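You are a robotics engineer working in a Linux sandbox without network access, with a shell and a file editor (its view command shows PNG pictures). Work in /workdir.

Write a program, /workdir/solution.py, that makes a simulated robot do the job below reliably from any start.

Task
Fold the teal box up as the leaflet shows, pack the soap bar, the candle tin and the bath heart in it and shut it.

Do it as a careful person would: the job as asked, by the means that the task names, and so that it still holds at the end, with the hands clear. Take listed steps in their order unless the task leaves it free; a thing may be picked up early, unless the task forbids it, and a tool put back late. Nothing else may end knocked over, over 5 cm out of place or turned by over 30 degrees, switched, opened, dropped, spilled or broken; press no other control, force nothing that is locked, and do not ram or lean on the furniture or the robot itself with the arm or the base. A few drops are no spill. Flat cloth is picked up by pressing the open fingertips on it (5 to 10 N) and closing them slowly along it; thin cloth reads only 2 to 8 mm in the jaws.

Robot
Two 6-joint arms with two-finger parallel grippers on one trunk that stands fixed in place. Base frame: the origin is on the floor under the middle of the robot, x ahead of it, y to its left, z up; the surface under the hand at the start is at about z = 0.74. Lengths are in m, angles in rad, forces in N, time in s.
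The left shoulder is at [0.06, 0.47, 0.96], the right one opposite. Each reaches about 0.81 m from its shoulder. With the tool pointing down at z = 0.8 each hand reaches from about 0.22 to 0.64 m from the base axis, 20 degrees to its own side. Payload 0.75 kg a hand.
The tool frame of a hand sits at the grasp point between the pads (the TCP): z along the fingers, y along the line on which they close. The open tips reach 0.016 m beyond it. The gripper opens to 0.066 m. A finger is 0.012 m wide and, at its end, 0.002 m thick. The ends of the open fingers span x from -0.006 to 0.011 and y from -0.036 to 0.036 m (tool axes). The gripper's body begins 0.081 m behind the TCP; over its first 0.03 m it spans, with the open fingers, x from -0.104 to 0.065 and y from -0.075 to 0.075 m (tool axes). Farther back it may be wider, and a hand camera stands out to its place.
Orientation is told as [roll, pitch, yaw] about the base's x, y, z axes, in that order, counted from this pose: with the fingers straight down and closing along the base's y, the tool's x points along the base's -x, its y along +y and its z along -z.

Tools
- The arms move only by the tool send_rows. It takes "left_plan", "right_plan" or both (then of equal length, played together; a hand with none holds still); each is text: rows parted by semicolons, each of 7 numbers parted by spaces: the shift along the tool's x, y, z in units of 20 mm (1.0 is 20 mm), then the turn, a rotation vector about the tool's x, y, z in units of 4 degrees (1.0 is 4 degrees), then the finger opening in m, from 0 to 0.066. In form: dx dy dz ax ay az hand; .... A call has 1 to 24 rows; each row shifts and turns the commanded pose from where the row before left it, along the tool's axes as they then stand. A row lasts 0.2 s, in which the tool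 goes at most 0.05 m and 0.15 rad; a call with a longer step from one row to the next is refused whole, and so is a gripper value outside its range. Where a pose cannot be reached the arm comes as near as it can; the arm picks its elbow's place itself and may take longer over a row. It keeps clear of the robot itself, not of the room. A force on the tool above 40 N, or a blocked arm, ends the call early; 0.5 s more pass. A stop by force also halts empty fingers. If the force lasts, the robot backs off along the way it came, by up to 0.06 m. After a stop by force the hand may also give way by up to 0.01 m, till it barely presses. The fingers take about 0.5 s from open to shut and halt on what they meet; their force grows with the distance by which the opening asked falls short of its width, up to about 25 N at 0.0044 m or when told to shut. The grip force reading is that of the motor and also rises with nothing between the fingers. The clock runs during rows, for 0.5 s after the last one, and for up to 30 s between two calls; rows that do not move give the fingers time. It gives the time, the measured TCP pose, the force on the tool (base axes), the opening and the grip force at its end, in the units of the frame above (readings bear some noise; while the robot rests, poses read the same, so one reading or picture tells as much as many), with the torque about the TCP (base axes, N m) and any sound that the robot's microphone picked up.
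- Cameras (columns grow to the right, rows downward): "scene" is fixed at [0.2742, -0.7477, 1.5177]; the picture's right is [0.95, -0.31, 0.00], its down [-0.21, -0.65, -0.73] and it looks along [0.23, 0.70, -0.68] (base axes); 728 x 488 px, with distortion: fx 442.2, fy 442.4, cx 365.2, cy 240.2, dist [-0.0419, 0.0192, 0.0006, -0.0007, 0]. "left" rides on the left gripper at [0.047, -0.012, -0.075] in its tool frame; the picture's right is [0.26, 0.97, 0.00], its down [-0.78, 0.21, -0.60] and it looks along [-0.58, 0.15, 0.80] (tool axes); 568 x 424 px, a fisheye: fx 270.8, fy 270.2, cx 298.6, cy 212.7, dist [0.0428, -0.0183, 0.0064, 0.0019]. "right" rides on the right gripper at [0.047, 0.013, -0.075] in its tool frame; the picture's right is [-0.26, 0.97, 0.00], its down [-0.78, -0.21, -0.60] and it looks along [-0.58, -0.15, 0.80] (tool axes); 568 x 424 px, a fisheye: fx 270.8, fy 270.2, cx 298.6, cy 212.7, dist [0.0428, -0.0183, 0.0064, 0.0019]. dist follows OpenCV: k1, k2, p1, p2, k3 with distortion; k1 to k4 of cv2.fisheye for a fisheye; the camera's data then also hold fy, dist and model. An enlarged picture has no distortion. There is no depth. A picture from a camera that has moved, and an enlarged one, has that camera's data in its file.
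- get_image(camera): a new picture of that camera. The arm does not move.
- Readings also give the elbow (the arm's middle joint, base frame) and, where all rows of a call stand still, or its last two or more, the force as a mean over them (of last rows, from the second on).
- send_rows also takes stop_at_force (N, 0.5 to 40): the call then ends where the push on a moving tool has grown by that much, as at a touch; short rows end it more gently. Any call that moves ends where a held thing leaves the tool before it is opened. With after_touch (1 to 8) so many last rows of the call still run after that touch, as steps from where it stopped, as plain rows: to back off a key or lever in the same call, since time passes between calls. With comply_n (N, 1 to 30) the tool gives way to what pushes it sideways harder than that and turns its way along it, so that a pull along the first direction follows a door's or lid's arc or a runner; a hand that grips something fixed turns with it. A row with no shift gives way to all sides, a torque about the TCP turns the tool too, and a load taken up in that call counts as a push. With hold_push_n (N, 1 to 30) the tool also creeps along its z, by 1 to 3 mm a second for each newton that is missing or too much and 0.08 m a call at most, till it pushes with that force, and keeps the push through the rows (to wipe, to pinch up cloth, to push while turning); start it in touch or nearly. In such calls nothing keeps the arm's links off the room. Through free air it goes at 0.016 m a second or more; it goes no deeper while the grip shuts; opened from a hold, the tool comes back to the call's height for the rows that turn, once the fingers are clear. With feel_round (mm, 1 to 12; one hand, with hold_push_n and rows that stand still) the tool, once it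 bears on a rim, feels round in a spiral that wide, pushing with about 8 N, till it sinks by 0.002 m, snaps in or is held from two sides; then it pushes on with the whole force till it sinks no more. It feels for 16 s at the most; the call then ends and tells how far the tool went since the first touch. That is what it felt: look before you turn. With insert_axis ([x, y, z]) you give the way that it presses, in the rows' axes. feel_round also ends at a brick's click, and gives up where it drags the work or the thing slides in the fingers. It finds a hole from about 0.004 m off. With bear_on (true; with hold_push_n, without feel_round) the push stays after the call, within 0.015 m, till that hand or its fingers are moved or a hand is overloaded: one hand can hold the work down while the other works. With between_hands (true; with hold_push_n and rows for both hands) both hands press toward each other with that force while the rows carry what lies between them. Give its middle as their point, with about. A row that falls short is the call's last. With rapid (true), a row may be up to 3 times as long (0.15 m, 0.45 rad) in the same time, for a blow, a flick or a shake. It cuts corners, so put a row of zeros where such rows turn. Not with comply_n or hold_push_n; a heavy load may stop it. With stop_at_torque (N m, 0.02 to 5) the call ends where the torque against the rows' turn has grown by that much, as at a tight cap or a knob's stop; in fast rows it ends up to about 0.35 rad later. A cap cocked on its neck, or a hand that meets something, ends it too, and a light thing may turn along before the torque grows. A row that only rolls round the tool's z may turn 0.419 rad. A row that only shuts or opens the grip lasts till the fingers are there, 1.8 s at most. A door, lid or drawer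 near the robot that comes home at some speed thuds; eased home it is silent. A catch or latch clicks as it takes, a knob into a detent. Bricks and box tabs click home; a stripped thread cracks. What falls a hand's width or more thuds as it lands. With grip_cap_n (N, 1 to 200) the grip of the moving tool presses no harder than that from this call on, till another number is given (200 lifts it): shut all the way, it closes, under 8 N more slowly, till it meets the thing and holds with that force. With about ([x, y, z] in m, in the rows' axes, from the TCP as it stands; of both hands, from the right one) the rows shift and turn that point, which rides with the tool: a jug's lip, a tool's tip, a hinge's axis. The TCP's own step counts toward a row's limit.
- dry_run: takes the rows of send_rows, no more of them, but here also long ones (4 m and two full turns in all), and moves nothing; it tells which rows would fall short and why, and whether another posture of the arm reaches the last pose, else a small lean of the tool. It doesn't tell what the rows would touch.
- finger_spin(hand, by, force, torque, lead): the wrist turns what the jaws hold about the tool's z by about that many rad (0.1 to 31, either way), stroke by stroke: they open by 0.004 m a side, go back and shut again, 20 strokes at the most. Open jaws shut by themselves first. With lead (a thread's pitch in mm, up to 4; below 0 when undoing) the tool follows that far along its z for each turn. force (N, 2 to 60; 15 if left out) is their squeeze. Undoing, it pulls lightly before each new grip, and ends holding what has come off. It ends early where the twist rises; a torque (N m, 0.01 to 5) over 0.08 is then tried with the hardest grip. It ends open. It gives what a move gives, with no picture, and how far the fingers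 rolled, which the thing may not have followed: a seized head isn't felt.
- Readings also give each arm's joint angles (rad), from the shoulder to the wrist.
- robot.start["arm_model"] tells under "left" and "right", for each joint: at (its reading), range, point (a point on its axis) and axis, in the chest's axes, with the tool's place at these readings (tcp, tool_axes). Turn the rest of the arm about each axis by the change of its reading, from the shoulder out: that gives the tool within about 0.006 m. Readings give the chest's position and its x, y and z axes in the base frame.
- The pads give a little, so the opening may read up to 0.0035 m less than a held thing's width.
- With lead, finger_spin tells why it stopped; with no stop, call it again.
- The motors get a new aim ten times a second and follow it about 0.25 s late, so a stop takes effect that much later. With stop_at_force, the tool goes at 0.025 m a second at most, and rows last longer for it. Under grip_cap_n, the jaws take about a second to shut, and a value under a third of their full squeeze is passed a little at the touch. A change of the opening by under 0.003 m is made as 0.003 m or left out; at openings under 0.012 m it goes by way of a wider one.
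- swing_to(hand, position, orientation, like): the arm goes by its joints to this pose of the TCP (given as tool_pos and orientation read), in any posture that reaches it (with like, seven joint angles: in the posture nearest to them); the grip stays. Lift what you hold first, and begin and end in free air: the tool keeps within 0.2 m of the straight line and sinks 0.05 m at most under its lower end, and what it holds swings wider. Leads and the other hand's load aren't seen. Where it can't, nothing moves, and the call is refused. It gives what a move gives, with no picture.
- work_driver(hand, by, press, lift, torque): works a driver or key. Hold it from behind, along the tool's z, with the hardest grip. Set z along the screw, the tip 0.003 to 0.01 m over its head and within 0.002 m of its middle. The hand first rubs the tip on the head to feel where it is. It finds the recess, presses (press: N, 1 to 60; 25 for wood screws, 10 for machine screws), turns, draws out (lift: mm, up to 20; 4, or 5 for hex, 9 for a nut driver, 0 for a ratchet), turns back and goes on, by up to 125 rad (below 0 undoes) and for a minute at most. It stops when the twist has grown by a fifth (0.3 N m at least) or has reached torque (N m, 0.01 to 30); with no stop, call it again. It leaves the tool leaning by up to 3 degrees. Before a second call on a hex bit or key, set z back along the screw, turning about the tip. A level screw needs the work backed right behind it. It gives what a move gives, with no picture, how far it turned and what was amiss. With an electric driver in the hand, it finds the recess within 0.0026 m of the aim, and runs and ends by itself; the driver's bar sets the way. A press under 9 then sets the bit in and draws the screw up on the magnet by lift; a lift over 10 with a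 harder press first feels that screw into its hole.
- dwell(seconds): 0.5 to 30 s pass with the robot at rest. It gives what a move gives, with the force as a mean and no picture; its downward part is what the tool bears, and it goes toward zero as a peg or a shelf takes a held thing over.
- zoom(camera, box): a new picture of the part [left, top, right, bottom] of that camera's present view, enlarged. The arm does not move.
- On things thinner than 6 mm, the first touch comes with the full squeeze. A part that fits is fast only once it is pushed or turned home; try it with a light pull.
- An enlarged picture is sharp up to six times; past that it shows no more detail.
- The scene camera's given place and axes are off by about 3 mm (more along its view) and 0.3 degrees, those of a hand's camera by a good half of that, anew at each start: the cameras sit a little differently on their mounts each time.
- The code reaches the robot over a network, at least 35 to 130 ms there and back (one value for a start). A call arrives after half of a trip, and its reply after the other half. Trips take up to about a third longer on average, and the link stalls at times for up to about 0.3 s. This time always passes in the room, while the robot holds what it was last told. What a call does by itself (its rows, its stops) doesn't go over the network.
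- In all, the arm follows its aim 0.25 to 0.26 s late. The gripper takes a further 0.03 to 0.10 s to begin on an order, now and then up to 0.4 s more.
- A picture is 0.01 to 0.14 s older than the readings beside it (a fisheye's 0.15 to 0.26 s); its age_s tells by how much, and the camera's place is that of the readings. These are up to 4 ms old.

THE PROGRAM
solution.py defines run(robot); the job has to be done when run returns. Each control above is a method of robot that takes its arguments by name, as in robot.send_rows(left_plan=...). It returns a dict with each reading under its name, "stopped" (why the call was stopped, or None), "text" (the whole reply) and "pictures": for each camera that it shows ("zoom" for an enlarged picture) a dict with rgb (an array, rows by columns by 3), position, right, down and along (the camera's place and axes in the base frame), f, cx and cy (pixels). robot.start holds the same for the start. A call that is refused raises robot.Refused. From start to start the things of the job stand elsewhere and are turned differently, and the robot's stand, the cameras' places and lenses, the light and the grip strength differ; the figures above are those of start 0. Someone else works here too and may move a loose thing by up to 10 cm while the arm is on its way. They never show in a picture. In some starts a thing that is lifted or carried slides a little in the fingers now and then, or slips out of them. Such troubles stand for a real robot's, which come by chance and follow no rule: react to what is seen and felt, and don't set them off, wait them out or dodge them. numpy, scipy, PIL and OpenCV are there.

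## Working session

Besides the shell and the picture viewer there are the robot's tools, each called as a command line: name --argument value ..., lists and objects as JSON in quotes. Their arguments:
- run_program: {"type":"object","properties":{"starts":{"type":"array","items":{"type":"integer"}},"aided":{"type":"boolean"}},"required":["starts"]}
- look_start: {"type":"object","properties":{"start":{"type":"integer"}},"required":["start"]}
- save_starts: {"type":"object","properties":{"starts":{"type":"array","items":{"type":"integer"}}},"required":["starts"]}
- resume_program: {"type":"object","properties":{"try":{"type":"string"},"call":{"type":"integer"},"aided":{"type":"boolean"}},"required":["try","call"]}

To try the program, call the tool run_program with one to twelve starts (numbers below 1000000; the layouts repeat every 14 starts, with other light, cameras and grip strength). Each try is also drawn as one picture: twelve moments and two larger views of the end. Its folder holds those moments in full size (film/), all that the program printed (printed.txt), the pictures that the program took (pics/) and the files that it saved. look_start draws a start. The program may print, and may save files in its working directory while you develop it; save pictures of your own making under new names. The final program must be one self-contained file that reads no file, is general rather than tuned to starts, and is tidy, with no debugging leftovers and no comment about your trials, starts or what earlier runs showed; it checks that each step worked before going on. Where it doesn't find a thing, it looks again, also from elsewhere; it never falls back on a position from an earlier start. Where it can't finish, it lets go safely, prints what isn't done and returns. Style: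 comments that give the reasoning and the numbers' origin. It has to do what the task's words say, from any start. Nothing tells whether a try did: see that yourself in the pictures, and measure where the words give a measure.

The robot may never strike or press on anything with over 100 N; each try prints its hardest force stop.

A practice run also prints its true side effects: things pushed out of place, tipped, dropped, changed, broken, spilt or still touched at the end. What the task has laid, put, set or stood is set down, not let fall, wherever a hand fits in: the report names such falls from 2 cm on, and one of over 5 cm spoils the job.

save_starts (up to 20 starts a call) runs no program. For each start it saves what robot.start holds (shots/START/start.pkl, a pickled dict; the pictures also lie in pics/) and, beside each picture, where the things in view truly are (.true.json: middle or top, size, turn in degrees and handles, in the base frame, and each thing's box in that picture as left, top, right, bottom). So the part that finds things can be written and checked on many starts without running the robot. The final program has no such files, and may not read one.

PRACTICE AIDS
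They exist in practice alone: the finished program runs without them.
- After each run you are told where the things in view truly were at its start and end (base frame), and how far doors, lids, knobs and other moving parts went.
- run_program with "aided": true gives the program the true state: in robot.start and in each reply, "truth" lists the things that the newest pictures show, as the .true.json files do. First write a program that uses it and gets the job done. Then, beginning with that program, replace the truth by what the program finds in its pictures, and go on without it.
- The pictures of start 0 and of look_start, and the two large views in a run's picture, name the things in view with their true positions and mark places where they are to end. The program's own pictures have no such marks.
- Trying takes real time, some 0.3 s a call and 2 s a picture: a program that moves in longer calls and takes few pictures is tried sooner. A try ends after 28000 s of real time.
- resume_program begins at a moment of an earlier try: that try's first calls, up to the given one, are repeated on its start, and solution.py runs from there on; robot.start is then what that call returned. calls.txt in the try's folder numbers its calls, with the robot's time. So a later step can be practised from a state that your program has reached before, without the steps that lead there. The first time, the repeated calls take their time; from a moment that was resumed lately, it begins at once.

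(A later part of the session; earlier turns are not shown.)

```bash
cd /workdir && cat src/base.py src/rig.py src/plan.py
```

```text
import numpy as np, pickle, cv2
from scipy.spatial.transform import Rotation as Rot
R0=np.diag([-1.,1.,-1.])
def rpy2R(o): return Rot.from_euler('xyz',o).as_matrix()@R0
def R2rpy(R): return Rot.from_matrix(R@R0).as_euler('xyz')
def expv(v): return Rot.from_rotvec(np.asarray(v,float)).as_matrix()
def logv(R): return Rot.from_matrix(R).as_rotvec()
def unit(v): v=np.asarray(v,float); return v/np.linalg.norm(v)
def pose_of(r,h): return np.array(r[h+'_tool_pos'],float), rpy2R(r[h+'_orientation'])
def rows_between(a,b,n,w):
    (p,R),(q,S)=a,b
    rv=logv(R.T@S)/n; out=[]
    for i in range(n):
        Ri=R@expv(rv*i)
        out.append(np.r_[Ri.T@(q-p)/n/0.02, np.degrees(rv)/4, w])
    return out
def fmt(rows): return '; '.join(' '.join('%.5f'%x for x in r) for r in rows)
STRICT=True
HANDS=('left','right')
FRICTION=np.radians([0.30,0.55,0.50,0.20,0.15,0.30])
STIFF=np.array([78.,240,245,42,75,20])
def blend(a,b,f): return a[0]+f*(b[0]-a[0]),a[1]@expv(f*logv(a[1].T@b[1]))
class Arm:
    def __init__(s,start,h):
        s.name=h; s.kin=Kin(start,h); s.off=np.zeros(6); s.mount=np.zeros(6)
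        s.cmd=pose_of(start,h); s.q=s.kin.q0.copy(); s.qc=s.q.copy(); s.bias=np.zeros(6); s.dir=np.zeros(6)
        s.grip=0.066; s.load=np.zeros(6); s.read(start); s.aim=s.q.copy()
    def read(s,r):
        s.pose=pose_of(r,s.name); s.q=s.kin.ik(s.pose,joints_of(r,s.name),4)[0]
        s.width=r[s.name+'_gripper_width']; s.force=np.array(r[s.name+'_contact_force']); s.squeeze=r[s.name+'_gripper_force']
    def tool(s): return s.kin.fk(s.q+s.off)
    def target(s): return s.kin.fk(s.aim+s.off)
    def lens(s,pic):
        """The camera's nominal place on the tool."""
        c,C=cam_of(pic); p,R=s.pose
        return R.T@(c-p),R.T@C
def hand_camera(tool,lens,mount):
    p,R=tool; return p+R@(lens[0]+mount[:3]),R@expv(mount[3:])@lens[1]
class Rig:
    def __init__(s,robot):
        s.robot=robot; s.arm={h:Arm(robot.start,h) for h in HANDS}; s.scene=np.zeros(6); s.n=0; s.time=0
    def call(s,name,**k):
        r=getattr(s.robot,name)(**k); s.n+=1
        odd=[l for l in r['text'].split('\n') if l and not l.startswith(('time:','left_','right_','chest','left joints allow','right joints allow','taken','stops so far'))]
        if odd and name not in ('zoom','dry_run'): log('  [%d]'%s.n,' | '.join(odd)[:400])
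        if 'time' in r:
            s.time=r['time']
            for a in s.arm.values(): a.read(r)
        return r
    def picture(s,cam,box=None):
        r=s.call('get_image',camera=cam) if box is None else s.call('zoom',camera=cam,box=[int(v) for v in box])
        pic=dict(r['pictures'][cam if box is None else 'zoom']); pic['name']=cam; s.truth=r.get('truth')
        if cam!='scene': a=s.arm[cam]; pic['q']=a.q.copy(); pic['lens']=a.lens(pic); pic['width']=a.width
        pic['cam']=s.camera(pic)
        return pic
    def camera(s,pic):
        if pic['name']=='scene':
            c,C=cam_of(pic); return c+s.scene[:3],expv(s.scene[3:])@C
        a=s.arm[pic['name']]; return hand_camera(a.kin.fk(pic['q']+a.off),pic['lens'],a.mount)
    def move(s,speed=0.1,turn=0.55,learn=True,rest=0,fresh=(),cap=None,**paths):
        """paths: per hand a list of (position, rotation, opening) in the true base frame, played together."""
        legs=max(len(p) for p in paths.values())
        way={}
        for h,p in paths.items():
            a=s.arm[h]
            if h in fresh: a.aim=a.q.copy()
            w=[a.target()+(a.grip,a.load)]
            for x in list(p)+[p[-1]]*(legs-len(p)): w.append((np.asarray(x[0],float),x[1],x[2] if len(x)>2 and x[2] is not None else w[-1][2],x[3] if len(x)>3 else np.zeros(6)))
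            way[h]=w
        steps={h:[] for h in way}
        for i in range(legs):
            n=max(int(np.ceil(max(np.linalg.norm(w[i+1][0]-w[i][0])/(speed*0.2),np.linalg.norm(logv(w[i][1].T@w[i+1][1]))/(turn*0.2),np.linalg.norm(w[i+1][3][:3]-w[i][3][:3])/6,1e-6))) for w in way.values())
            for h,w in way.items():
                steps[h]+=[blend(w[i],w[i+1],(k+1)/n)+tuple(w[i][j]+(w[i+1][j]-w[i][j])*(k+1)/n for j in (2,3)) for k in range(n)]
        rows={}; track={}
        for h,st in steps.items():
            a=s.arm[h]; q=a.aim; cmd=a.cmd; d=a.dir.copy(); at=a.q.copy(); out=[]
            for p,R,w,load in st+[st[-1]]*rest:
                qt,e=a.kin.ik((p,R),q+a.off); q=qt-a.off
                if e>0.004: raise RuntimeError('%s hand cannot reach %s (%.3f)'%(h,np.round(p,3),e))
                moving=np.abs(q-at)>0.0006
                d=np.where(moving,np.sign(q-at),d); at=np.where(moving,q,at)
                qc=q+a.bias+FRICTION*d+a.kin.jac(qt)[2].T@load/STIFF; new=a.kin.fk(qc)
                out.append((new,w,q,qc,d,load))
            track[h]=out
        # a change of direction makes the command jump across the dead band; split rows that grow too long
        seq=[]; last={h:s.arm[h].cmd for h in track}
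        for i in range(len(next(iter(track.values())))):
            n=max(int(np.ceil(max(np.linalg.norm(t[i][0][0]-last[h][0])/0.048,np.linalg.norm(logv(last[h][1].T@t[i][0][1]))/0.145,1e-6))) for h,t in track.items())
            for k in range(n): seq.append({h:(blend(last[h],t[i][0],(k+1)/n),)+t[i][1:] for h,t in track.items()})
            last={h:t[i][0] for h,t in track.items()}
        size=int(np.ceil(len(seq)/np.ceil(len(seq)/24)))
        for i in range(0,len(seq),size):
            part=seq[i:i+size]; plans={}; q0={h:s.arm[h].q.copy() for h in track}
            for h in track:
                a=s.arm[h]; rows=[]
                for x in part:
                    rows+=rows_between(a.cmd,x[h][0],1,float(np.clip(x[h][1],0,0.066))); a.cmd,a.grip,a.aim,a.qc,a.dir,a.load=x[h]
                plans[h+'_plan']=fmt(rows)
            r=s.call('send_rows',**plans,**({'grip_cap_n':cap} if cap else {}))
            if r['stopped'] or 'out of reach' in r['text']:
                if STRICT: raise SystemExit('stopped at call %d: %s'%(s.n,r['stopped']))
                for h in track:
                    a=s.arm[h]; a.cmd=a.pose; a.aim=a.q.copy(); a.qc=a.q.copy(); a.dir=np.zeros(6); a.load=np.zeros(6)
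                return r
        for h in track:
            a=s.arm[h]
            if not a.load.any() and (learn is True or (learn and h in learn)):
                moved=np.abs(a.q-q0[h])>0.002
                a.bias=np.clip(a.bias+np.where(moved,0.6,0.4)*(a.aim-a.q),-0.03,0.03)
        return r
    def settle(s,tol=0.001,tries=4,**goals):
        for _ in range(tries):
            off={h:g for h,g in goals.items() if np.linalg.norm(s.arm[h].tool()[0]-g[0])>tol}
            if not off: break
            s.move(**{h:[g] for h,g in off.items()})
def aim(head,lean,roll=0.):
    """Tool rotation: fingers lean by `lean` from straight down towards the compass heading `head` (degrees)."""
    return expv([0,0,np.radians(head)])@expv([0,-np.radians(lean),0])@R0@expv([0,0,np.radians(roll)])
from scipy.spatial.distance import cdist
UP=np.array([0,0,1.]); TIP=0.016; TIP_X=0.0035; OPEN=0.066
def axes(z,n,flip=None):
    """Tool rotation with the fingers along z, closing along +-n; the big camera block (-x) goes on top or to `flip`."""
    z=unit(z); y=unit(n-z*(n@z)); x=np.cross(y,z)
    if (x@(UP if flip is None else flip))>0: x,y=-x,-y
    return np.c_[x,y,z]
def jaws(n,down,lean,flip):
    """Tool rotation closing along n (y = flip*n), the fingers along `down` turned by `lean` degrees about n."""
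    y=unit(n)*flip; z=expv(unit(n)*np.radians(lean))@unit(down-y*(y@down))
    return np.c_[np.cross(y,z),y,z]
def at_tip(P,R,w=0.,pad=None):
    """Pose that puts the middle of the finger ends at P; with pad, the end of the finger whose pad faces that way."""
    off=R@[TIP_X,0,TIP]
    if pad is not None: off=off-R[:,1]*np.sign(R[:,1]@pad)*w/2
    return np.asarray(P)-off,R,w
def tip_drop(R,pad=None):
    """How far the finger end's lowest corner lies under the point that at_tip places."""
    return 0.0052*abs(R[2,0])+0.0017*(abs(R[2,1]) if pad is None else max(0,R[2,1]*np.sign(R[:,1]@pad)))
def tip_of(a,pad=None):
    p,R=a.tool(); return p-at_tip(np.zeros(3),R,a.width,pad)[0]
def pressing(pose,*forces):
    """The pose with the wrench (about the TCP) of forces given as (point, force)."""
    return tuple(pose[:3])+(sum(np.r_[F,np.cross(P-pose[0],F)] for P,F in forces),)
def raised(pose,d): return (pose[0]+(UP*d if np.isscalar(d) else d),)+tuple(pose[1:3])
BODY=np.array([[0,-55,-98,22],[0,-18,-98,22],[0,18,-98,22],[0,55,-98,22],[0,0,-140,44],[0,0,-190,38],[-80,0,-108,31],[-45,0,-115,22],[47,0,-80,18]])/1000
FINGER=np.array([[3,2,8,7],[3,5,-8,11],[2,9,-28,17],[1,13,-54,26]])/1000
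def balls(h,path):
    P=np.array([x[0] for x in path]); R=np.array([x[1] for x in path]); w=np.full(len(path),OPEN)
    q,E,W,D=posture(h,P,R); S=np.tile(np.vstack([FINGER,FINGER*[1,-1,1,1],BODY]),(len(P),1,1))
    S[:,:4,1]+=w[:,None]/2; S[:,4:8,1]-=w[:,None]/2
    C=P[:,None]+np.einsum('nij,nkj->nki',R,S[...,:3]); f=np.array([.17,.34,.5,.7])[None,:,None]
    return q,D,np.concatenate([C,W[:,None]*(1-f)+E[:,None]*f],1),np.r_[S[0,:,3],[0.036]*4]
def gap_to_panels(frames,C,r):
    best=np.full(C.shape[:-1],9.)
    for n,(t,R) in frames.items():
        X=(C-t)@R; lo,hi=POLY[n].min(0),POLY[n].max(0)
        best=np.minimum(best,np.linalg.norm(X-np.clip(X,lo,hi),axis=-1))
    return (best-r).min()
def strain(h,path,frames=None,other=None,why=False):
    """How awkward a path is: 0 with room to spare, 1 and more for each limit that it reaches."""
    q,D,C,r=balls(h,path); q=np.degrees(q); body=slice(8,None)
    s=dict(reach=(0.600-D.max())/0.025,bend=(q[:,4].min()-12)/14,wrist=(121-q[:,4].max())/10,roll=(170-np.abs(q[:,[3,5]]).max())/20,
           jump=(150-np.abs(np.diff(q,axis=0)).max(initial=0))/60,shoulder=(67-q[:,1].max())/8,table=((C[:,body,2]-r[body]).min()-TABLE-0.003)/0.015)
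    s['stand']=((np.hypot(np.maximum(C[...,0]-0.175,0),np.maximum(C[...,2]-0.833,0))-r).min()-0.010)/0.02
    if frames: s['box']=(gap_to_panels(frames,C[:,body],r[body])-0.003)/0.015
    if other is not None:
        s['hand']=((np.linalg.norm(C[:,:,None,None]-other[0][None,None],axis=-1)-r[:,None,None]-other[1]).min()-0.005)/0.03
    if why: return {k:round(float(v),2) for k,v in s.items() if v<1}
    return sum(max(0,1-v)**2+5*(v<0) for v in s.values())
def best_of(h,options,frames=None,other=None,tag=''):
    """options: (dislike, path, what); gives the one that is easiest for the arm."""
    cost=[o[0]+strain(h,o[1],frames,other) for o in options]; o=options[int(np.argmin(cost))]
    log('   plan',tag,h,o[2],'cost %.2f'%min(cost),strain(h,o[1],frames,other,True))
    return o[1],o[2]
def best_pair(h,first,second,frames,tag=''):
    """One option for hand h and one for the other hand that keep clear of each other."""
    kept=[]
    for k,opts in ((h,first),(other(h),second)):
        cost=np.array([o[0]+strain(k,o[1],frames) for o in opts])
        kept.append([(cost[i],opts[i],balls(k,opts[i][1])[2:]) for i in np.argsort(cost)[:60]])
    A,B=kept; CB=np.array([b[2][0].reshape(-1,3) for b in B]); rb=np.tile(B[0][2][1],len(B[0][2][0])); best=(1e9,)
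    for c,o,(C,r) in A:
        gap=(cdist(C.reshape(-1,3),CB.reshape(-1,3))-np.tile(r,len(C))[:,None]).min(0).reshape(len(B),-1)-rb
        room=(gap.min(1)-0.005)/0.03; total=c+np.array([b[0] for b in B])+np.maximum(0,1-room)**2+5*(room<0); i=total.argmin()
        if total[i]<best[0]: best=(total[i],o,B[i][1],room[i])
    log('   plan',tag,h,best[1][2],strain(h,best[1][1],frames,None,True),'|',best[2][2],strain(other(h),best[2][1],frames,None,True),'room %.1f cost %.2f'%(best[3],best[0]))
    return best[1][2],best[2][2]
def other(h): return HANDS[1-HANDS.index(h)]
def heading(h,P): return np.degrees(np.arctan2(P[1]-(0.47 if h=='left' else -0.47),P[0]-0.06))
def pointing(h,P,leans=(0,10,20,30,40,50,58)):
    """Ways to point shut fingers at P: (heading, lean, roll), with how much each is disliked."""
    return [(lean/150+abs(roll)/1000,(round(heading(h,P))+dh,lean,roll)) for lean in leans for dh in ((-40,-20,0,20,40) if lean else (-30,0,30)) for roll in (0,90,-90,160,-160)]
def arc_to(a,goal):
    """Waypoints from the arm's present aim to goal, straight in joint space."""
    q0=a.aim+a.off; q1=posture(a.name,goal[0][None],goal[1][None])[0][0]
    n=int(np.abs(q1-q0).max()/0.09)+1
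    return [a.kin.fk(q0+(q1-q0)*k/n)+(a.grip+(goal[2]-a.grip)*k/n,) for k in range(1,n)]+[goal]
class Box:
    def __init__(s,pose): s.pose=np.array(pose,float); s.ang={}
    def frames(s,**ang): return box_frames(*s.pose,{n:np.radians(v) for n,v in {**s.ang,**ang}.items()})
    def at(s,name,u,v,w=0,**ang):
        t,R=s.frames(**ang)[name]; return t+R@[u,v,w]/1000
    def hinge(s,name,where=0,**ang):
        """A point on the crease, `where` mm along it, and the parent's axes: outward, inner normal, along the crease."""
        par,at,ax,_=PANELS[name]; t,R=s.frames(**ang)[par]
        return t+R@(at+np.abs(ax)*where/1000),R@np.cross(UP,ax),R[:,2],R@np.abs(ax)
    def local(s,P): return expv([0,0,-s.pose[2]])@(P-np.r_[s.pose[:2],TABLE])*1000
```

```bash
cd /workdir && cat src/kin.py src/vis.py src/cal.py src/dev.py build.py fake.py L sheet.py
```

```text
class Kin:
    """Kinematics of one arm from robot.start['arm_model'] (the dummy third joint is left out)."""
    USED=[0,1,3,4,5,6]
    def __init__(s,start,h):
        m=start['arm_model'][h]; A=np.array(start['chest axes']).T; c=np.array(start['chest position'])
        s.q0=np.array(m['at'])[s.USED]; s.range=np.array(m['range'])[s.USED]
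        s.pt=np.array(m['point'])[s.USED]@A.T+c
        ax=np.array(m['axis'])[s.USED]@A.T; s.ax=ax/np.linalg.norm(ax,axis=1)[:,None]
        s.p0=A@np.array(m['tcp'])+c
        U,_,V=np.linalg.svd(A@np.array(m['tool_axes']).T); s.R0=U@V
        s.K=[np.array([[0,-a[2],a[1]],[a[2],0,-a[0]],[-a[1],a[0],0]]) for a in s.ax]
        s.K2=[k@k for k in s.K]
    def chain(s,q):
        R=np.eye(3); t=np.zeros(3); P=[]; A=[]
        for i in range(6):
            P.append(R@s.pt[i]+t); A.append(R@s.ax[i])
            d=q[i]-s.q0[i]; E=np.eye(3)+np.sin(d)*s.K[i]+(1-np.cos(d))*s.K2[i]
            t=t+R@(s.pt[i]-E@s.pt[i]); R=R@E
        return R@s.p0+t,R@s.R0,np.array(P),np.array(A)
    def fk(s,q): return s.chain(q)[:2]
    def jac(s,q):
        p,R,P,A=s.chain(q)
        return p,R,np.vstack([np.cross(A,p-P).T,A.T])
    def ik(s,pose,q,it=30):
        q=np.array(q,float)
        for _ in range(it):
            p,R,J=s.jac(q); e=np.r_[pose[0]-p,0.2*logv(pose[1]@R.T)]; J[3:]*=0.2
            if np.linalg.norm(e)<2e-5: break
            d=np.linalg.solve(J.T@J+1e-5*np.eye(6),J.T@e)
            q=np.clip(q+d*min(1,0.4/np.abs(d).max()),s.range[:,0],s.range[:,1])
        return q,np.linalg.norm(e)
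def joints_of(r,h): return np.array(r[h+'_joint angles'])[Kin.USED]
UPPER,FORE,WRIST,KINK=0.3058,0.300,0.200,0.1958
def posture(h,P,R):
    """Closed-form joint angles (elbow up, wrist bent down) for rows of tool poses; also elbow, wrist and stretch."""
    s=1. if h=='left' else -1.
    S=np.array([0.06,0.47*s,0.96]); W=P-WRIST*R[:,:,2]; d=W-S
    D=np.linalg.norm(d,axis=1); Dc=np.clip(D,0.1,UPPER+FORE-1e-5)
    head=np.arctan2(d[:,1],d[:,0]); phi=np.arctan2(np.hypot(d[:,0],d[:,1]),d[:,2])
    a1=phi-np.arccos((UPPER**2+Dc**2-FORE**2)/(2*UPPER*Dc)); a2=phi+np.arccos((FORE**2+Dc**2-UPPER**2)/(2*FORE*Dc))
    M=np.einsum('nji,njk->nik',Rot.from_euler('ZY',np.c_[head,a2]).as_matrix(),R)
    q=np.c_[-s*head,a1-KINK,a2-a1+KINK,-s*np.arctan2(M[:,1,2],M[:,0,2]),np.arccos(np.clip(M[:,2,2],-1,1)),-s*np.arctan2(M[:,2,1],-M[:,2,0])]
    E=S+UPPER*np.c_[np.sin(a1)*np.cos(head),np.sin(a1)*np.sin(head),np.cos(a1)]
    return q,E,W,D
def cam_of(pic): return np.array(pic['position'],float), np.array([pic['right'],pic['down'],pic['along']],float).T
def to_pixels(pic,X):
    """Points in the camera's axes -> pixels."""
    z=X[:,2]; d=pic.get('dist'); model=pic.get('model')
    if model=='fisheye':
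        r=np.hypot(X[:,0],X[:,1])+1e-12; t=np.arctan2(r,z); t2=np.minimum(t,1.6)**2
        k=t*(1+t2*(d[0]+t2*(d[1]+t2*(d[2]+t2*d[3]))))/r; x,y=X[:,0]*k,X[:,1]*k
    else:
        z=np.maximum(z,1e-3); x,y=X[:,0]/z,X[:,1]/z
        if model=='radial':
            r2=np.minimum(x*x+y*y,2.); k=1+r2*(d[0]+r2*(d[1]+r2*d[4]))
            x,y=x*k+2*d[2]*x*y+d[3]*(r2+2*x*x),y*k+d[2]*(r2+2*y*y)+2*d[3]*x*y
    return np.c_[x*pic['f']+pic['cx'],y*pic.get('fy',pic['f'])+pic['cy']]
def project(pic,P,cam=None):
    c,R=cam or cam_of(pic)
    return to_pixels(pic,(np.atleast_2d(P)-c)@R)
def to_rays(pic,px):
    px=np.atleast_2d(np.asarray(px,float))
    K=np.array([[pic['f'],0,pic['cx']],[0,pic.get('fy',pic['f']),pic['cy']],[0,0,1]])
    if pic.get('model')=='fisheye':
        m=(px-K[:2,2])/np.diag(K)[:2]; r=np.linalg.norm(m,axis=1)+1e-12; t=r.copy(); d=pic['dist']
        for _ in range(8): t=r/(1+t**2*(d[0]+t**2*(d[1]+t**2*(d[2]+t**2*d[3]))))
        return np.c_[m*(np.sin(t)/r)[:,None],np.cos(t)]
    m=cv2.undistortPoints(px[:,None],K,np.array(pic.get('dist',np.zeros(5)),float))[:,0]
    X=np.c_[m,np.ones(len(m))]
    return X/np.linalg.norm(X,axis=1)[:,None]
def on_plane(pic,px,z,cam=None):
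    c,R=cam or cam_of(pic); d=to_rays(pic,px)@R.T
    return c+d*((z-c[2])/d[:,2])[:,None]

TABLE=0.74; HALF=0.0015
def _mirror(p): return [(-u,v) for u,v in p[::-1]]
def _sym(p): return p+_mirror(p)
PANELS={'floor':(None,None,None,_sym([(86.5,-91.5),(86.5,91.5)]))}
def _add(name,parent,at,out,poly): PANELS[name]=(parent,np.r_[at,0]/1000,np.cross(np.r_[out,0],[0,0,1.]),poly)
_add('front','floor',(0,-91.5),(0,-1),_sym([(87.5,-142.6),(87.5,-91.5)]))
_add('top','front',(0,-142.6),(0,-1),_sym([(83.5,-149.3),(83.5,-142.6)]))
_add('inner','top',(0,-149.3),(0,-1),_sym([(29.5,-197.3),(32,-200.3),(62,-200.3),(64.8,-197.3),(80.2,-197.3),(83.3,-149.3)]))
_add('back','floor',(0,91.5),(0,1),_sym([(86.3,91.5),(86.3,142.6)]))
_add('lid','back',(0,142.6),(0,1),_sym([(81.9,142.6),(81.9,315.6)]))
_add('flap','lid',(0,315.6),(0,1),_sym([(76.5,315.6),(64.8,357.6)]))
for _s,_n in ((1,'R'),(-1,'L')):
    _m=(lambda p:p) if _s>0 else _mirror
    _add('side'+_n,'floor',(86.5*_s,0),(_s,0),_m([(86.5,-88.3),(136.8,-88.3),(136.8,88.3),(86.5,88.3)]))
    _add('fear'+_n,'side'+_n,(112*_s,-88.3),(0,-1),_m([(89.7,-146.8),(124.9,-146.8),(134.8,-127.3),(134.8,-88.3),(89.7,-88.3)]))
    _add('bear'+_n,'side'+_n,(112*_s,88.3),(0,1),_m([(89.7,88.3),(134.8,88.3),(134.8,126),(124.9,146),(89.7,146)]))
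    _add('wing'+_n,'lid',(81.9*_s,229),(_s,0),_m([(81.9,148.3),(90.3,150.6),(98.8,156.3),(107.3,165.7),(115.8,179),(124.2,195.4),(124.2,291.2),(81.9,308)]))
POLY={n:np.c_[np.array(p[3],float)/1000,np.zeros(len(p[3]))] for n,p in PANELS.items()}
def box_frames(x,y,yaw,ang,z=TABLE+HALF):
    F={'floor':(np.array([x,y,z]),expv([0,0,yaw]))}
    for n,(par,at,ax,_) in PANELS.items():
        if par:
            t,R=F[par]; E=expv(ax*ang.get(n,0.)); F[n]=(t+R@(at-E@at),R@E)
    return F
def outline_samples(step=0.005):
    S=[]
    for n,P in POLY.items():
        for a,b in zip(P,np.roll(P,-1,0)):
            L=np.linalg.norm(b-a)
            if L<0.008: continue
            k=max(1,int(L/step)); t=(b-a)/L
            for f in (np.arange(k)+0.5)/k: S.append((n,a+(b-a)*f,np.array([t[1],-t[0],0])))
    return np.array([s[0] for s in S]),np.array([s[1] for s in S]),np.array([s[2] for s in S])
def sample(img,px):
    sh=px.shape[:-1]; p=px.reshape(-1,1,2).astype(np.float32)
    n=len(p); w=int(np.ceil(n/1000)); q=np.zeros((w*1000,1,2),np.float32); q[:n]=p
    o=cv2.remap(img,q.reshape(w,1000,2),None,cv2.INTER_LINEAR,borderValue=np.nan)
    return o.reshape((w*1000,)+img.shape[2:])[:n].reshape(sh+img.shape[2:])
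def colour_maps(pic):
    f=cv2.GaussianBlur(pic['rgb'].astype(np.float32),(0,0),0.7)
    diff=0.5*(f[...,1]+f[...,2])-f[...,0]; lum=f.mean(-1)
    return diff,lum
import itertools
from scipy.optimize import least_squares
def flat_outline():
    _,P,O=outline_samples()
    covered=np.zeros(len(P),bool)
    for Q in POLY.values():
        c=(Q[:,:2]*1000).astype(np.float32)
        covered|=[cv2.pointPolygonTest(c,(float(p[0]),float(p[1])),False)>=0 for p in (P+O*0.006)*1000]
    return P[~covered]+[0,0,HALF],O[~covered]
FLAT_P,FLAT_O=flat_outline()
def find_edges(diff,lum,a,nn,rng):
    ss=np.arange(-rng-3,rng+3.1,0.5); D=sample(diff,a[:,None]+nn[:,None]*ss[None,:,None])
    ok=np.isfinite(D).all(1); D=np.nan_to_num(D)
    g=D[:,:-8]-D[:,8:]; k=np.clip(g.argmax(1),2,g.shape[1]-3)
    w=np.take_along_axis(D,k[:,None]+np.arange(-2,11),1); hi,lo=w[:,0],w[:,-1]
    fr=np.clip((w-lo[:,None])/np.maximum(hi-lo,1)[:,None],0,1)
    e=a+nn*(ss[k-2]+0.5*(fr.sum(1)-0.5))[:,None]
    beyond=np.nan_to_num(sample(lum,e[:,None]+nn[:,None]*np.arange(2,10)[None,:,None])).max(1)
    return e,ok&(hi-lo>18)&(beyond>80)&(lo<0.4*hi)
def image_normals(pic,cam,P,T,O):
    a=project(pic,P,cam); t=project(pic,P+T*0.001,cam)-a
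    n=np.c_[t[:,1],-t[:,0]]; n/=np.linalg.norm(n,axis=1)[:,None]+1e-12
    return a,n*np.sign(((project(pic,P+O*0.001,cam)-a)*n).sum(1))[:,None]
def locate_camera(pic,box,search=0.):
    """Camera pose from the flat blank's outline."""
    Rb=expv([0,0,box[2]]); t=np.r_[box[:2],TABLE+HALF]; P=FLAT_P@Rb.T+t; O=FLAT_O@Rb.T; T=np.cross([0,0,1.],O)
    c0,C0=pic['cam']; diff,lum=colour_maps(pic)
    cam=lambda x:(c0+x[:3],expv(x[3:])@C0)
    x=np.zeros(6)
    if search:
        teal=diff/(lum+15)>0.25; sign=cv2.GaussianBlur(teal.astype(np.float32)-((lum>70)&~teal),(0,0),4)
        A=np.vstack([P[::2]-O[::2]*0.008,P[::2]+O[::2]*0.008]); sg=np.repeat([1,-1],len(A)//2)
        grid=[np.r_[0,0,0,r] for r in itertools.product(np.radians(np.arange(-search,search+0.1,1.5)),repeat=3)]
        x=max(grid,key=lambda g:np.nansum(sample(sign,project(pic,A,cam(g)))*sg))
    for rng in (16,10,6,4,3):
        a,nn=image_normals(pic,cam(x),P,T,O); e,ok=find_edges(diff,lum,a,nn,rng)
        if ok.sum()<30: return None
        f=lambda x:np.r_[((project(pic,P[ok],cam(x))-e[ok])*nn[ok]).sum(1),x[:3]/0.02,x[3:]/0.1]
        r=least_squares(f,x,loss='cauchy',f_scale=max(0.5,rng/6)); x=r.x
    good=int((np.abs(r.fun[:-6])<0.6).sum())
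    if good<0.85*ok.sum() or good<60: return None
    c,C=cam(x); B=np.kron(np.eye(2),Rb.T)
    cov=B@np.linalg.inv(r.jac.T@r.jac)@B.T*0.6**2+np.diag([0.0005]*3+[0.0022]*3)**2*(pic['name']!='scene')
    return dict(name=pic['name'],q=pic.get('q'),lens=pic.get('lens'),nominal=cam_of(pic),c=Rb.T@(c-t),C=Rb.T@C,W=np.linalg.cholesky(np.linalg.inv(cov)).T,n=good)
def adjust(rig,sights,box):
    L,R=rig.arm['left'],rig.arm['right']
    sd=np.r_[np.tile(np.r_[np.radians([1.2,.5,.5,3,1.2,2.5]),.0015,.0015,.0025,[.003]*3],2),[.004]*3,[.005]*3]
    def f(x):
        Rb=expv([0,0,x[32]]); t=np.r_[x[30:32],TABLE+HALF]; out=[x[:30]/sd]
        for s in sights:
            if s['name']=='scene': c,C=s['nominal'][0]+x[24:27],expv(x[27:30])@s['nominal'][1]
            else:
                i=12*HANDS.index(s['name']); c,C=hand_camera(rig.arm[s['name']].kin.fk(s['q']+x[i:i+6]),s['lens'],x[i+6:i+12])
            out.append(s['W']@np.r_[Rb.T@(c-t)-s['c'],logv(Rb.T@C@s['C'].T)])
        return np.concatenate(out)
    r=least_squares(f,np.r_[L.off,L.mount,R.off,R.mount,rig.scene,box],loss='soft_l1',f_scale=2.,x_scale=np.r_[sd,.003,.003,.01],max_nfev=15); x=r.x
    L.off,L.mount,R.off,R.mount,rig.scene=x[:30].reshape(5,6).copy()
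    return x[30:],np.sqrt((r.fun[30:].reshape(-1,6)**2).mean(1))
import base64, sys, io
np.set_printoptions(precision=1,suppress=True,linewidth=220)
NAMES={'teal box':'floor','teal box lid':'lid','teal box inner wall':'inner','teal box back wall':'back','teal box front wall':'front','teal box wall top':'top','teal box right side':'sideR','teal box left side':'sideL','teal box right lid wing':'wingR','teal box left lid wing':'wingL','teal box right front ear':'fearR','teal box left front ear':'fearL','teal box right back ear':'bearR','teal box left back ear':'bearL','teal box lid flap':'flap'}
LOG=[]
def log(*a):
    LOG.append(' '.join(str(x) for x in a))
    with open('log.txt','w') as f: f.write('\n'.join(LOG)+'\n')
def angles_of(T): return {NAMES[t['name']]:t['now'] for t in T or [] if 'now' in t and t['name'] in NAMES}
def truth_line(T):
    b=[t for t in T or [] if t['name']=='teal box']
    return (('box %s y%.0f t%s '%(b[0]['centre'],b[0]['yaw'],b[0]['tilt'])) if b else '')+' '.join('%s %.0f'%kv for kv in sorted(angles_of(T).items()) if abs(kv[1])>0.5)
def save_pic(pic,name): cv2.imwrite(name+'.jpg',pic['rgb'][...,::-1],[1,92])
def zoom_at(rig,P,half=0.08,cam='scene',ref=None):
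    ref=ref or rig.ref
    a=project(ref,P,rig.camera(ref))[0]; d=np.linalg.norm(np.asarray(P)-rig.camera(ref)[0]); r=max(half*ref['f']/d,41)
    a=np.clip(a,[r*1.5,r],[728-r*1.5,488-r])
    return rig.picture('scene',[a[0]-r*1.5,a[1]-r,a[0]+r*1.5,a[1]+r])
def checkpoint(name,rig,**k):
    rb=rig.robot; rig.robot=None
    d=dict(rig.__dict__); d['arm']={h:dict(a.__dict__,kin=dict(a.kin.__dict__)) for h,a in rig.arm.items()}
    d['ref']={k:v for k,v in rig.ref.items() if k!='rgb'}
    pickle.dump((d,k),open('cp_%s.pkl'%name,'wb')); rig.robot=rb; log('checkpoint',name,'call',rig.n)
def restore(robot):
    d,k=pickle.loads(base64.b64decode(STATE)); rig=Rig.__new__(Rig); rig.__dict__.update(d); rig.robot=robot; arms={}
    for h,v in d['arm'].items():
        a=Arm.__new__(Arm); a.load=np.zeros(6); a.__dict__.update(v); a.kin=Kin.__new__(Kin); a.kin.__dict__.update(v['kin']); arms[h]=a
    rig.arm=arms
    return rig,k
def truth_box(T):
    T={t['name']:t for t in T}; b=T['teal box']
    return np.r_[b['centre'][:2],np.radians(b['yaw'])]
def calibrate_dev(rig):
    box=truth_box(rig.robot.start['truth']); sights=[]
    rig.ref=rig.picture('scene')
    for k in ('scene','left','right'):
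        s=locate_camera(rig.picture(k),box,6 if k!='scene' else 0)
        if s: sights.append(s)
    box,res=adjust(rig,sights,box)
    m=box[:2]+expv([0,0,box[2]])[:2,1]*0.05
    for i,(dx,dy,z,head,lean,roll) in enumerate([(-.04,.15,.9,40,10,0),(-.04,.15,.84,80,30,-50),(0,.13,.83,30,30,50),(-.06,.16,.84,60,5,-70),(-.02,.14,.82,70,20,70),(-.03,.14,.86,50,25,0)]):
        rig.move(speed=0.15,rest=1,**{h:[([m[0]+dx,m[1]+s*dy,z],aim(-s*head,lean,s*roll))] for h,s in zip(HANDS,(1,-1))})
        for h in HANDS:
            s=locate_camera(rig.picture(h),box,3 if i<2 else 0)
            if s: sights.append(s)
        box,res=adjust(rig,sights,box)
    log('box',box[:2]*1000,np.degrees(box[2]),'res',res,[s['n'] for s in sights])
    for h,a in rig.arm.items(): log(h,'off',np.degrees(a.off),'mount',a.mount[:3]*1000,np.degrees(a.mount[3:]),'bias',np.degrees(a.bias))
    return box
def hand_zoom(rig,h,P=None,half=0.05):
    return rig.picture(h)
GAUGE=np.array([-0.0026,-0.0008])
FAKE=False
def note(job,tag,h,pad=None,*names):
    r=job.rig.call('dwell',seconds=0.5); a=job.arm[h]; A=angles_of(r['truth'])
    log('%-7s'%tag,'#%d'%job.rig.n,h[0],job.box.local(tip_of(a,pad)).round().astype(int),'F',a.force.round().astype(int),'w %.1f sq %.0f'%(a.width*1000,a.squeeze),*['%s %s'%(n,A.get(n)) for n in names])
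def snap(job,P=None,half=0.17,name=None):
    save_pic(zoom_at(job.rig,job.box.at('floor',0,0,30) if P is None else P,half),name or 'p%03d'%job.rig.n)
def sense(job,**guess):
    old=dict(job.box.ang); job.box.ang.update(guess)
    if FAKE: return
    T=job.rig.call('get_image',camera='scene')['truth']; job.box.ang.update(angles_of(T)); N={NAMES[t['name']]:t for t in T if t['name'] in NAMES}
    F=job.box.frames(); mid=lambda n:(POLY[n].min(0)+POLY[n].max(0))/2
    names=[n for n in N if not n.startswith('wing')]
    A=np.array([job.box.local(F[n][0]+F[n][1]@mid(n))[:2]/1000 for n in names]); Bt=np.array([N[n]['centre'][:2] for n in names])+GAUGE
    a,b=A-A.mean(0),Bt-Bt.mean(0); yaw=np.arctan2((a[:,0]*b[:,1]-a[:,1]*b[:,0]).sum(),(a*b).sum())
    job.box.pose=np.r_[Bt.mean(0)-expv([0,0,yaw])[:2,:2]@A.mean(0),yaw]
    log('sense',job.box.pose[:2]*1000,'%.1f'%np.degrees(yaw),*['%s %.0f'%(n,v) for n,v in job.box.ang.items() if abs(v-old.get(n,0))>1.5])
def resume(robot):
    rig,k=restore(robot); box=Box(k['box']); box.ang=k.get('ang',{}); return Job(rig,box)
def keep(job,name): checkpoint(name,job.rig,box=job.box.pose,ang=dict(job.box.ang))
import sys,base64,os
parts=['base','kin','vis','rig','cal']+[p for p in ('track','plan','ops') if os.path.exists(f'src/{p}.py')]+['dev']
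s=''.join(open(f'src/{p}.py').read() for p in parts)
if len(sys.argv)>2: s+='STATE=%r\n'%base64.b64encode(open(sys.argv[2],'rb').read())
open('solution.py','w').write(s+open(sys.argv[1]).read())
compile(open('solution.py').read(),'solution.py','exec')
"""Kinematic stand-in for the robot: catches planning errors before a real run."""
import sys,os,runpy,pickle,base64,numpy as np,tempfile
G=runpy.run_path('solution.py'); S=G['run'].__globals__
start=pickle.load(open('shots/4/start.pkl','rb'))
class Fake:
    class Refused(Exception): pass
    def __init__(s):
        s.start=dict(start,truth=[]); s.t=0; s.w={}; s.cmd={}; s.q={}; s.kin={}; s.sag={}; s.low={}
        d=pickle.loads(base64.b64decode(S['STATE']))[0] if 'STATE' in S else None
        for h in S['HANDS']:
            k=s.kin[h]=S['Kin'](start,h)
            if d: a=d['arm'][h]; k.__dict__.update(a['kin']); s.cmd[h]=a['cmd']; s.q[h]=a['qc'].copy(); s.w[h]=a['grip']; s.sag[h]=a['bias'].copy()
            else: s.cmd[h]=S['pose_of'](start,h); s.q[h]=k.q0.copy(); s.w[h]=0.066; s.sag[h]=np.zeros(6)
            s.low[h]=999
    def reply(s):
        r=dict(time=s.t,text='',stopped=None,truth=[])
        for h,k in s.kin.items():
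            q=s.q[h]-s.sag[h]; p,R=k.fk(q)
            r.update({h+'_tool_pos':p,h+'_orientation':S['R2rpy'](R),h+'_joint angles':np.insert(q,2,0),h+'_gripper_width':s.w[h],h+'_contact_force':np.zeros(3),h+'_ft_torque':np.zeros(3),h+'_gripper_force':5.})
        return r
    def send_rows(s,**k):
        for h in s.kin:
            if h+'_plan' not in k: continue
            rows=np.array([[float(x) for x in r.split()] for r in k[h+'_plan'].split(';')]); assert len(rows)<=24
            for r in rows:
                p,R=s.cmd[h]; s.cmd[h]=(p+R@r[:3]*0.02,R@S['expv'](np.radians(r[3:6]*4))); s.w[h]=r[6]
                q,e=s.kin[h].ik(s.cmd[h],s.q[h])
                if e>0.002: print('SHORT',h,s.cmd[h][0]*1000,e)
                if np.abs(q-s.q[h]).max()>0.5: print('FAST',h,s.cmd[h][0]*1000,np.degrees(q-s.q[h]))
                s.q[h]=q; s.low[h]=min(s.low[h],abs(np.degrees(q[4])))
        s.t+=0.2*len(rows)+0.5; return s.reply()
    def dwell(s,seconds): s.t+=seconds; return s.reply()
    def get_image(s,camera): return dict(s.reply(),pictures={camera:start['pictures'][camera]})
    def zoom(s,camera,box): return dict(s.reply(),pictures={'zoom':start['pictures'][camera]})
os.chdir(tempfile.mkdtemp()); f=Fake(); S['FAKE']=True; G['run'](f); print('fake ok: %.0f s, least wrist bend'%f.t,{h:round(v) for h,v in f.low.items()})
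if len(sys.argv)>1: print(open('log.txt').read())
#!/bin/bash
cd /workdir; cat $(ls -d runs/* | tail -1)/log.txt | cut -c1-${1:-230}
import sys,glob,cv2,numpy as np
d=sys.argv[1] if sys.argv[1]!='-' else sorted(glob.glob('runs/*'))[-1]
fs=sum([sorted(glob.glob(d+'/'+p)) for p in sys.argv[4:]],[]); c=int(sys.argv[2]); w=int(sys.argv[3]); h=int(w*0.67)
W=np.zeros((h*((len(fs)+c-1)//c),w*c,3),np.uint8)
for i,f in enumerate(fs):
    im=cv2.imread(f); k=min(w/im.shape[1],h/im.shape[0]); im=cv2.resize(im,None,fx=k,fy=k,interpolation=cv2.INTER_AREA)[:h,:w]
    im=(255*(im/255.)**0.7).astype(np.uint8)
    cv2.putText(im,f.split('/')[-1][:-4],(3,16),0,0.55,(0,0,255),2); W[i//c*h:i//c*h+im.shape[0],i%c*w:i%c*w+im.shape[1]]=im
cv2.imwrite('pics/s.png',W)
```

```bash
cd /workdir && cat exp/f2.py exp/f3.py exp/f1.py; cat lib.py; ls runs; ls shots/4 shots/4/pics
```

```text
def run(robot):
    j=resume(robot); B=j.box; sense(j)
    def fold(name,wp,ws,spots,top):
        for i in range(3):
            ok=j.pry('right',name,wp); sense(j,**{name:15})
            if ok: break
        j.sweep('right',name,ws,spots,top=top); sense(j,**{name:76 if 'side' in name else 94}); j.park('left','right')
    spots=dict(left=[('floor',0,-30),('floor',0,-60)],right=[('lid',0,200)])
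    j.slide(np.array([0.35,0.0,np.pi]),spots); sense(j); j.park('left','right')
    fold('wingL',[10,30],[0],[('lid',50,160),('back',50,120)],172)
    fold('sideL',[60,40,75],[20,40],[('floor',55,-20),('floor',55,-50)],143)
    j.slide(np.array([0.39,0.0,np.pi]),spots); sense(j); j.park('left','right')
    keep(j,'a')
    fold('wingR',[10,30],[0],[('lid',-40,160),('back',-50,120)],172)
    fold('sideR',[20,50,75],[20,40],[('floor',-45,-20),('floor',-45,-50)],143)
    keep(j,'b')
    for h,n in (('right','bearL'),('right','bearR'),('left','fearL'),('left','fearR')):
        j.ear(h,n); sense(j,**{n:90}); j.park('left','right')
        if B.ang[n]<60: break
    keep(j,'c')
import re
def run(robot):
    j=resume(robot); rig=j.rig; j.park('left','right'); out=[]
    rig.move(left=[([0.3,0.45,0.95],aim(0,0))])
    a=j.arm['right']
    for y in (-0.2,0.0):
      for lean,head in ((0,0),(25,180),(25,90)):
        for roll in (0,90,-90):
          for w in (0.0,0.066):
            for z in (0.756,0.80):
                if y==0 and (lean or z>0.76): continue
                R=aim(head,lean,roll) if head!=180 else expv([0,np.radians(lean),0])@aim(0,0,roll)
                if head==90: R=expv([np.radians(lean),0,0])@aim(0,0,roll)
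                p=np.array([0.31,y,z]); rows=rows_between(a.cmd,(p+[0,0,0.1],R),1,w)+rows_between((p+[0,0,0.1],R),(p,R),1,w)+rows_between((p,R),(p-[0.132,0,0],R),22,w)
                t=rig.call('dry_run',right_plan=fmt(rows))['text']; m=re.search(r'row (\d+)[^\n]*?body; short by ([\d.]+)',t)
                if len(out)<1: log(t[:600])
                x=None if not m else 0.31-0.006*(int(m.group(1))-2)+float(m.group(2))
                out.append((y,z,R,w,x,m and m.group(1),t[:200]))
    pickle.dump(out,open('probe.pkl','wb'))
def run(robot):
    j=resume(robot); B=j.box; sense(j); j.park('left','right')
    j.pry('right','flap',[0,30,-30]); sense(j,flap=15)
    j.sweep('right','flap',[0],[B.at('back',0,120,1.5),B.at('floor',0,70,1.5)],top=172); sense(j,flap=80); snap(j,B.at('lid',0,280))
    j.park('left','right')
    j.pry('right','wingL',[10,30]); sense(j,wingL=15)
    j.sweep('right','wingL',[0],[B.at('lid',50,160,1.5),B.at('back',50,120,1.5)],top=172); sense(j,wingL=80); snap(j,B.at('lid',0,280))
    j.park('left','right'); keep(j,'a')
exec(''.join(open('/workdir/src/%s.py'%p).read() for p in ('base','kin','vis','rig','cal','track','plan','ops','dev') if __import__('os').path.exists('/workdir/src/%s.py'%p)))
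def log(*a): print(*a)
002_start8
003_start8
004_start4
005_start4
005_start7
006_start4
007_start4
008_start4
009_start4
010_start4
011_start4
012_start4
013_start4
014_start4
015_start4
016_start4
017_start4
018_start4
019_start4
020_start4
021_start4
shots/4:
pics
start.pkl

shots/4/pics:
000_left.json
000_left.png
000_left.true.json
000_right.json
000_right.png
000_right.true.json
000_scene.json
000_scene.png
000_scene.true.json
```

```bash
cd /workdir && ls pics runs/002_start8 runs/003_start8 runs/003_start8/pics | head -80
```

```text
pics:
f0left.png
f0right.png
f0scene.png
m0.png
m1.png
m2.png
o2.png
ortho.png
s.png

runs/002_start8:
calls.txt
film
film.png
pics
printed.txt
solution.py
z0.png
z1.png
z2.png
z3.png
z4.png
z5.png
z6.png
z7.png
z8.png

runs/003_start8:
calls.txt
film
film.png
pics
printed.txt
solution.py
z.pkl

runs/003_start8/pics:
000_left.json
000_left.png
000_right.json
000_right.png
000_scene.json
000_scene.png
001_zoom.json
001_zoom.png
002_zoom.json
002_zoom.png
003_zoom.json
003_zoom.png
004_zoom.json
004_zoom.png
005_zoom.json
005_zoom.png
006_zoom.json
006_zoom.png
007_zoom.json
007_zoom.png
008_zoom.json
008_zoom.png
009_zoom.json
009_zoom.png
010_zoom.json
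010_zoom.png
011_zoom.json
011_zoom.png
012_zoom.json
012_zoom.png
013_zoom.json
013_zoom.png
014_zoom.json
014_zoom.png
015_zoom.json
015_zoom.png
016_zoom.json
016_zoom.png
017_zoom.json
017_zoom.png
018_zoom.json
018_zoom.png
```

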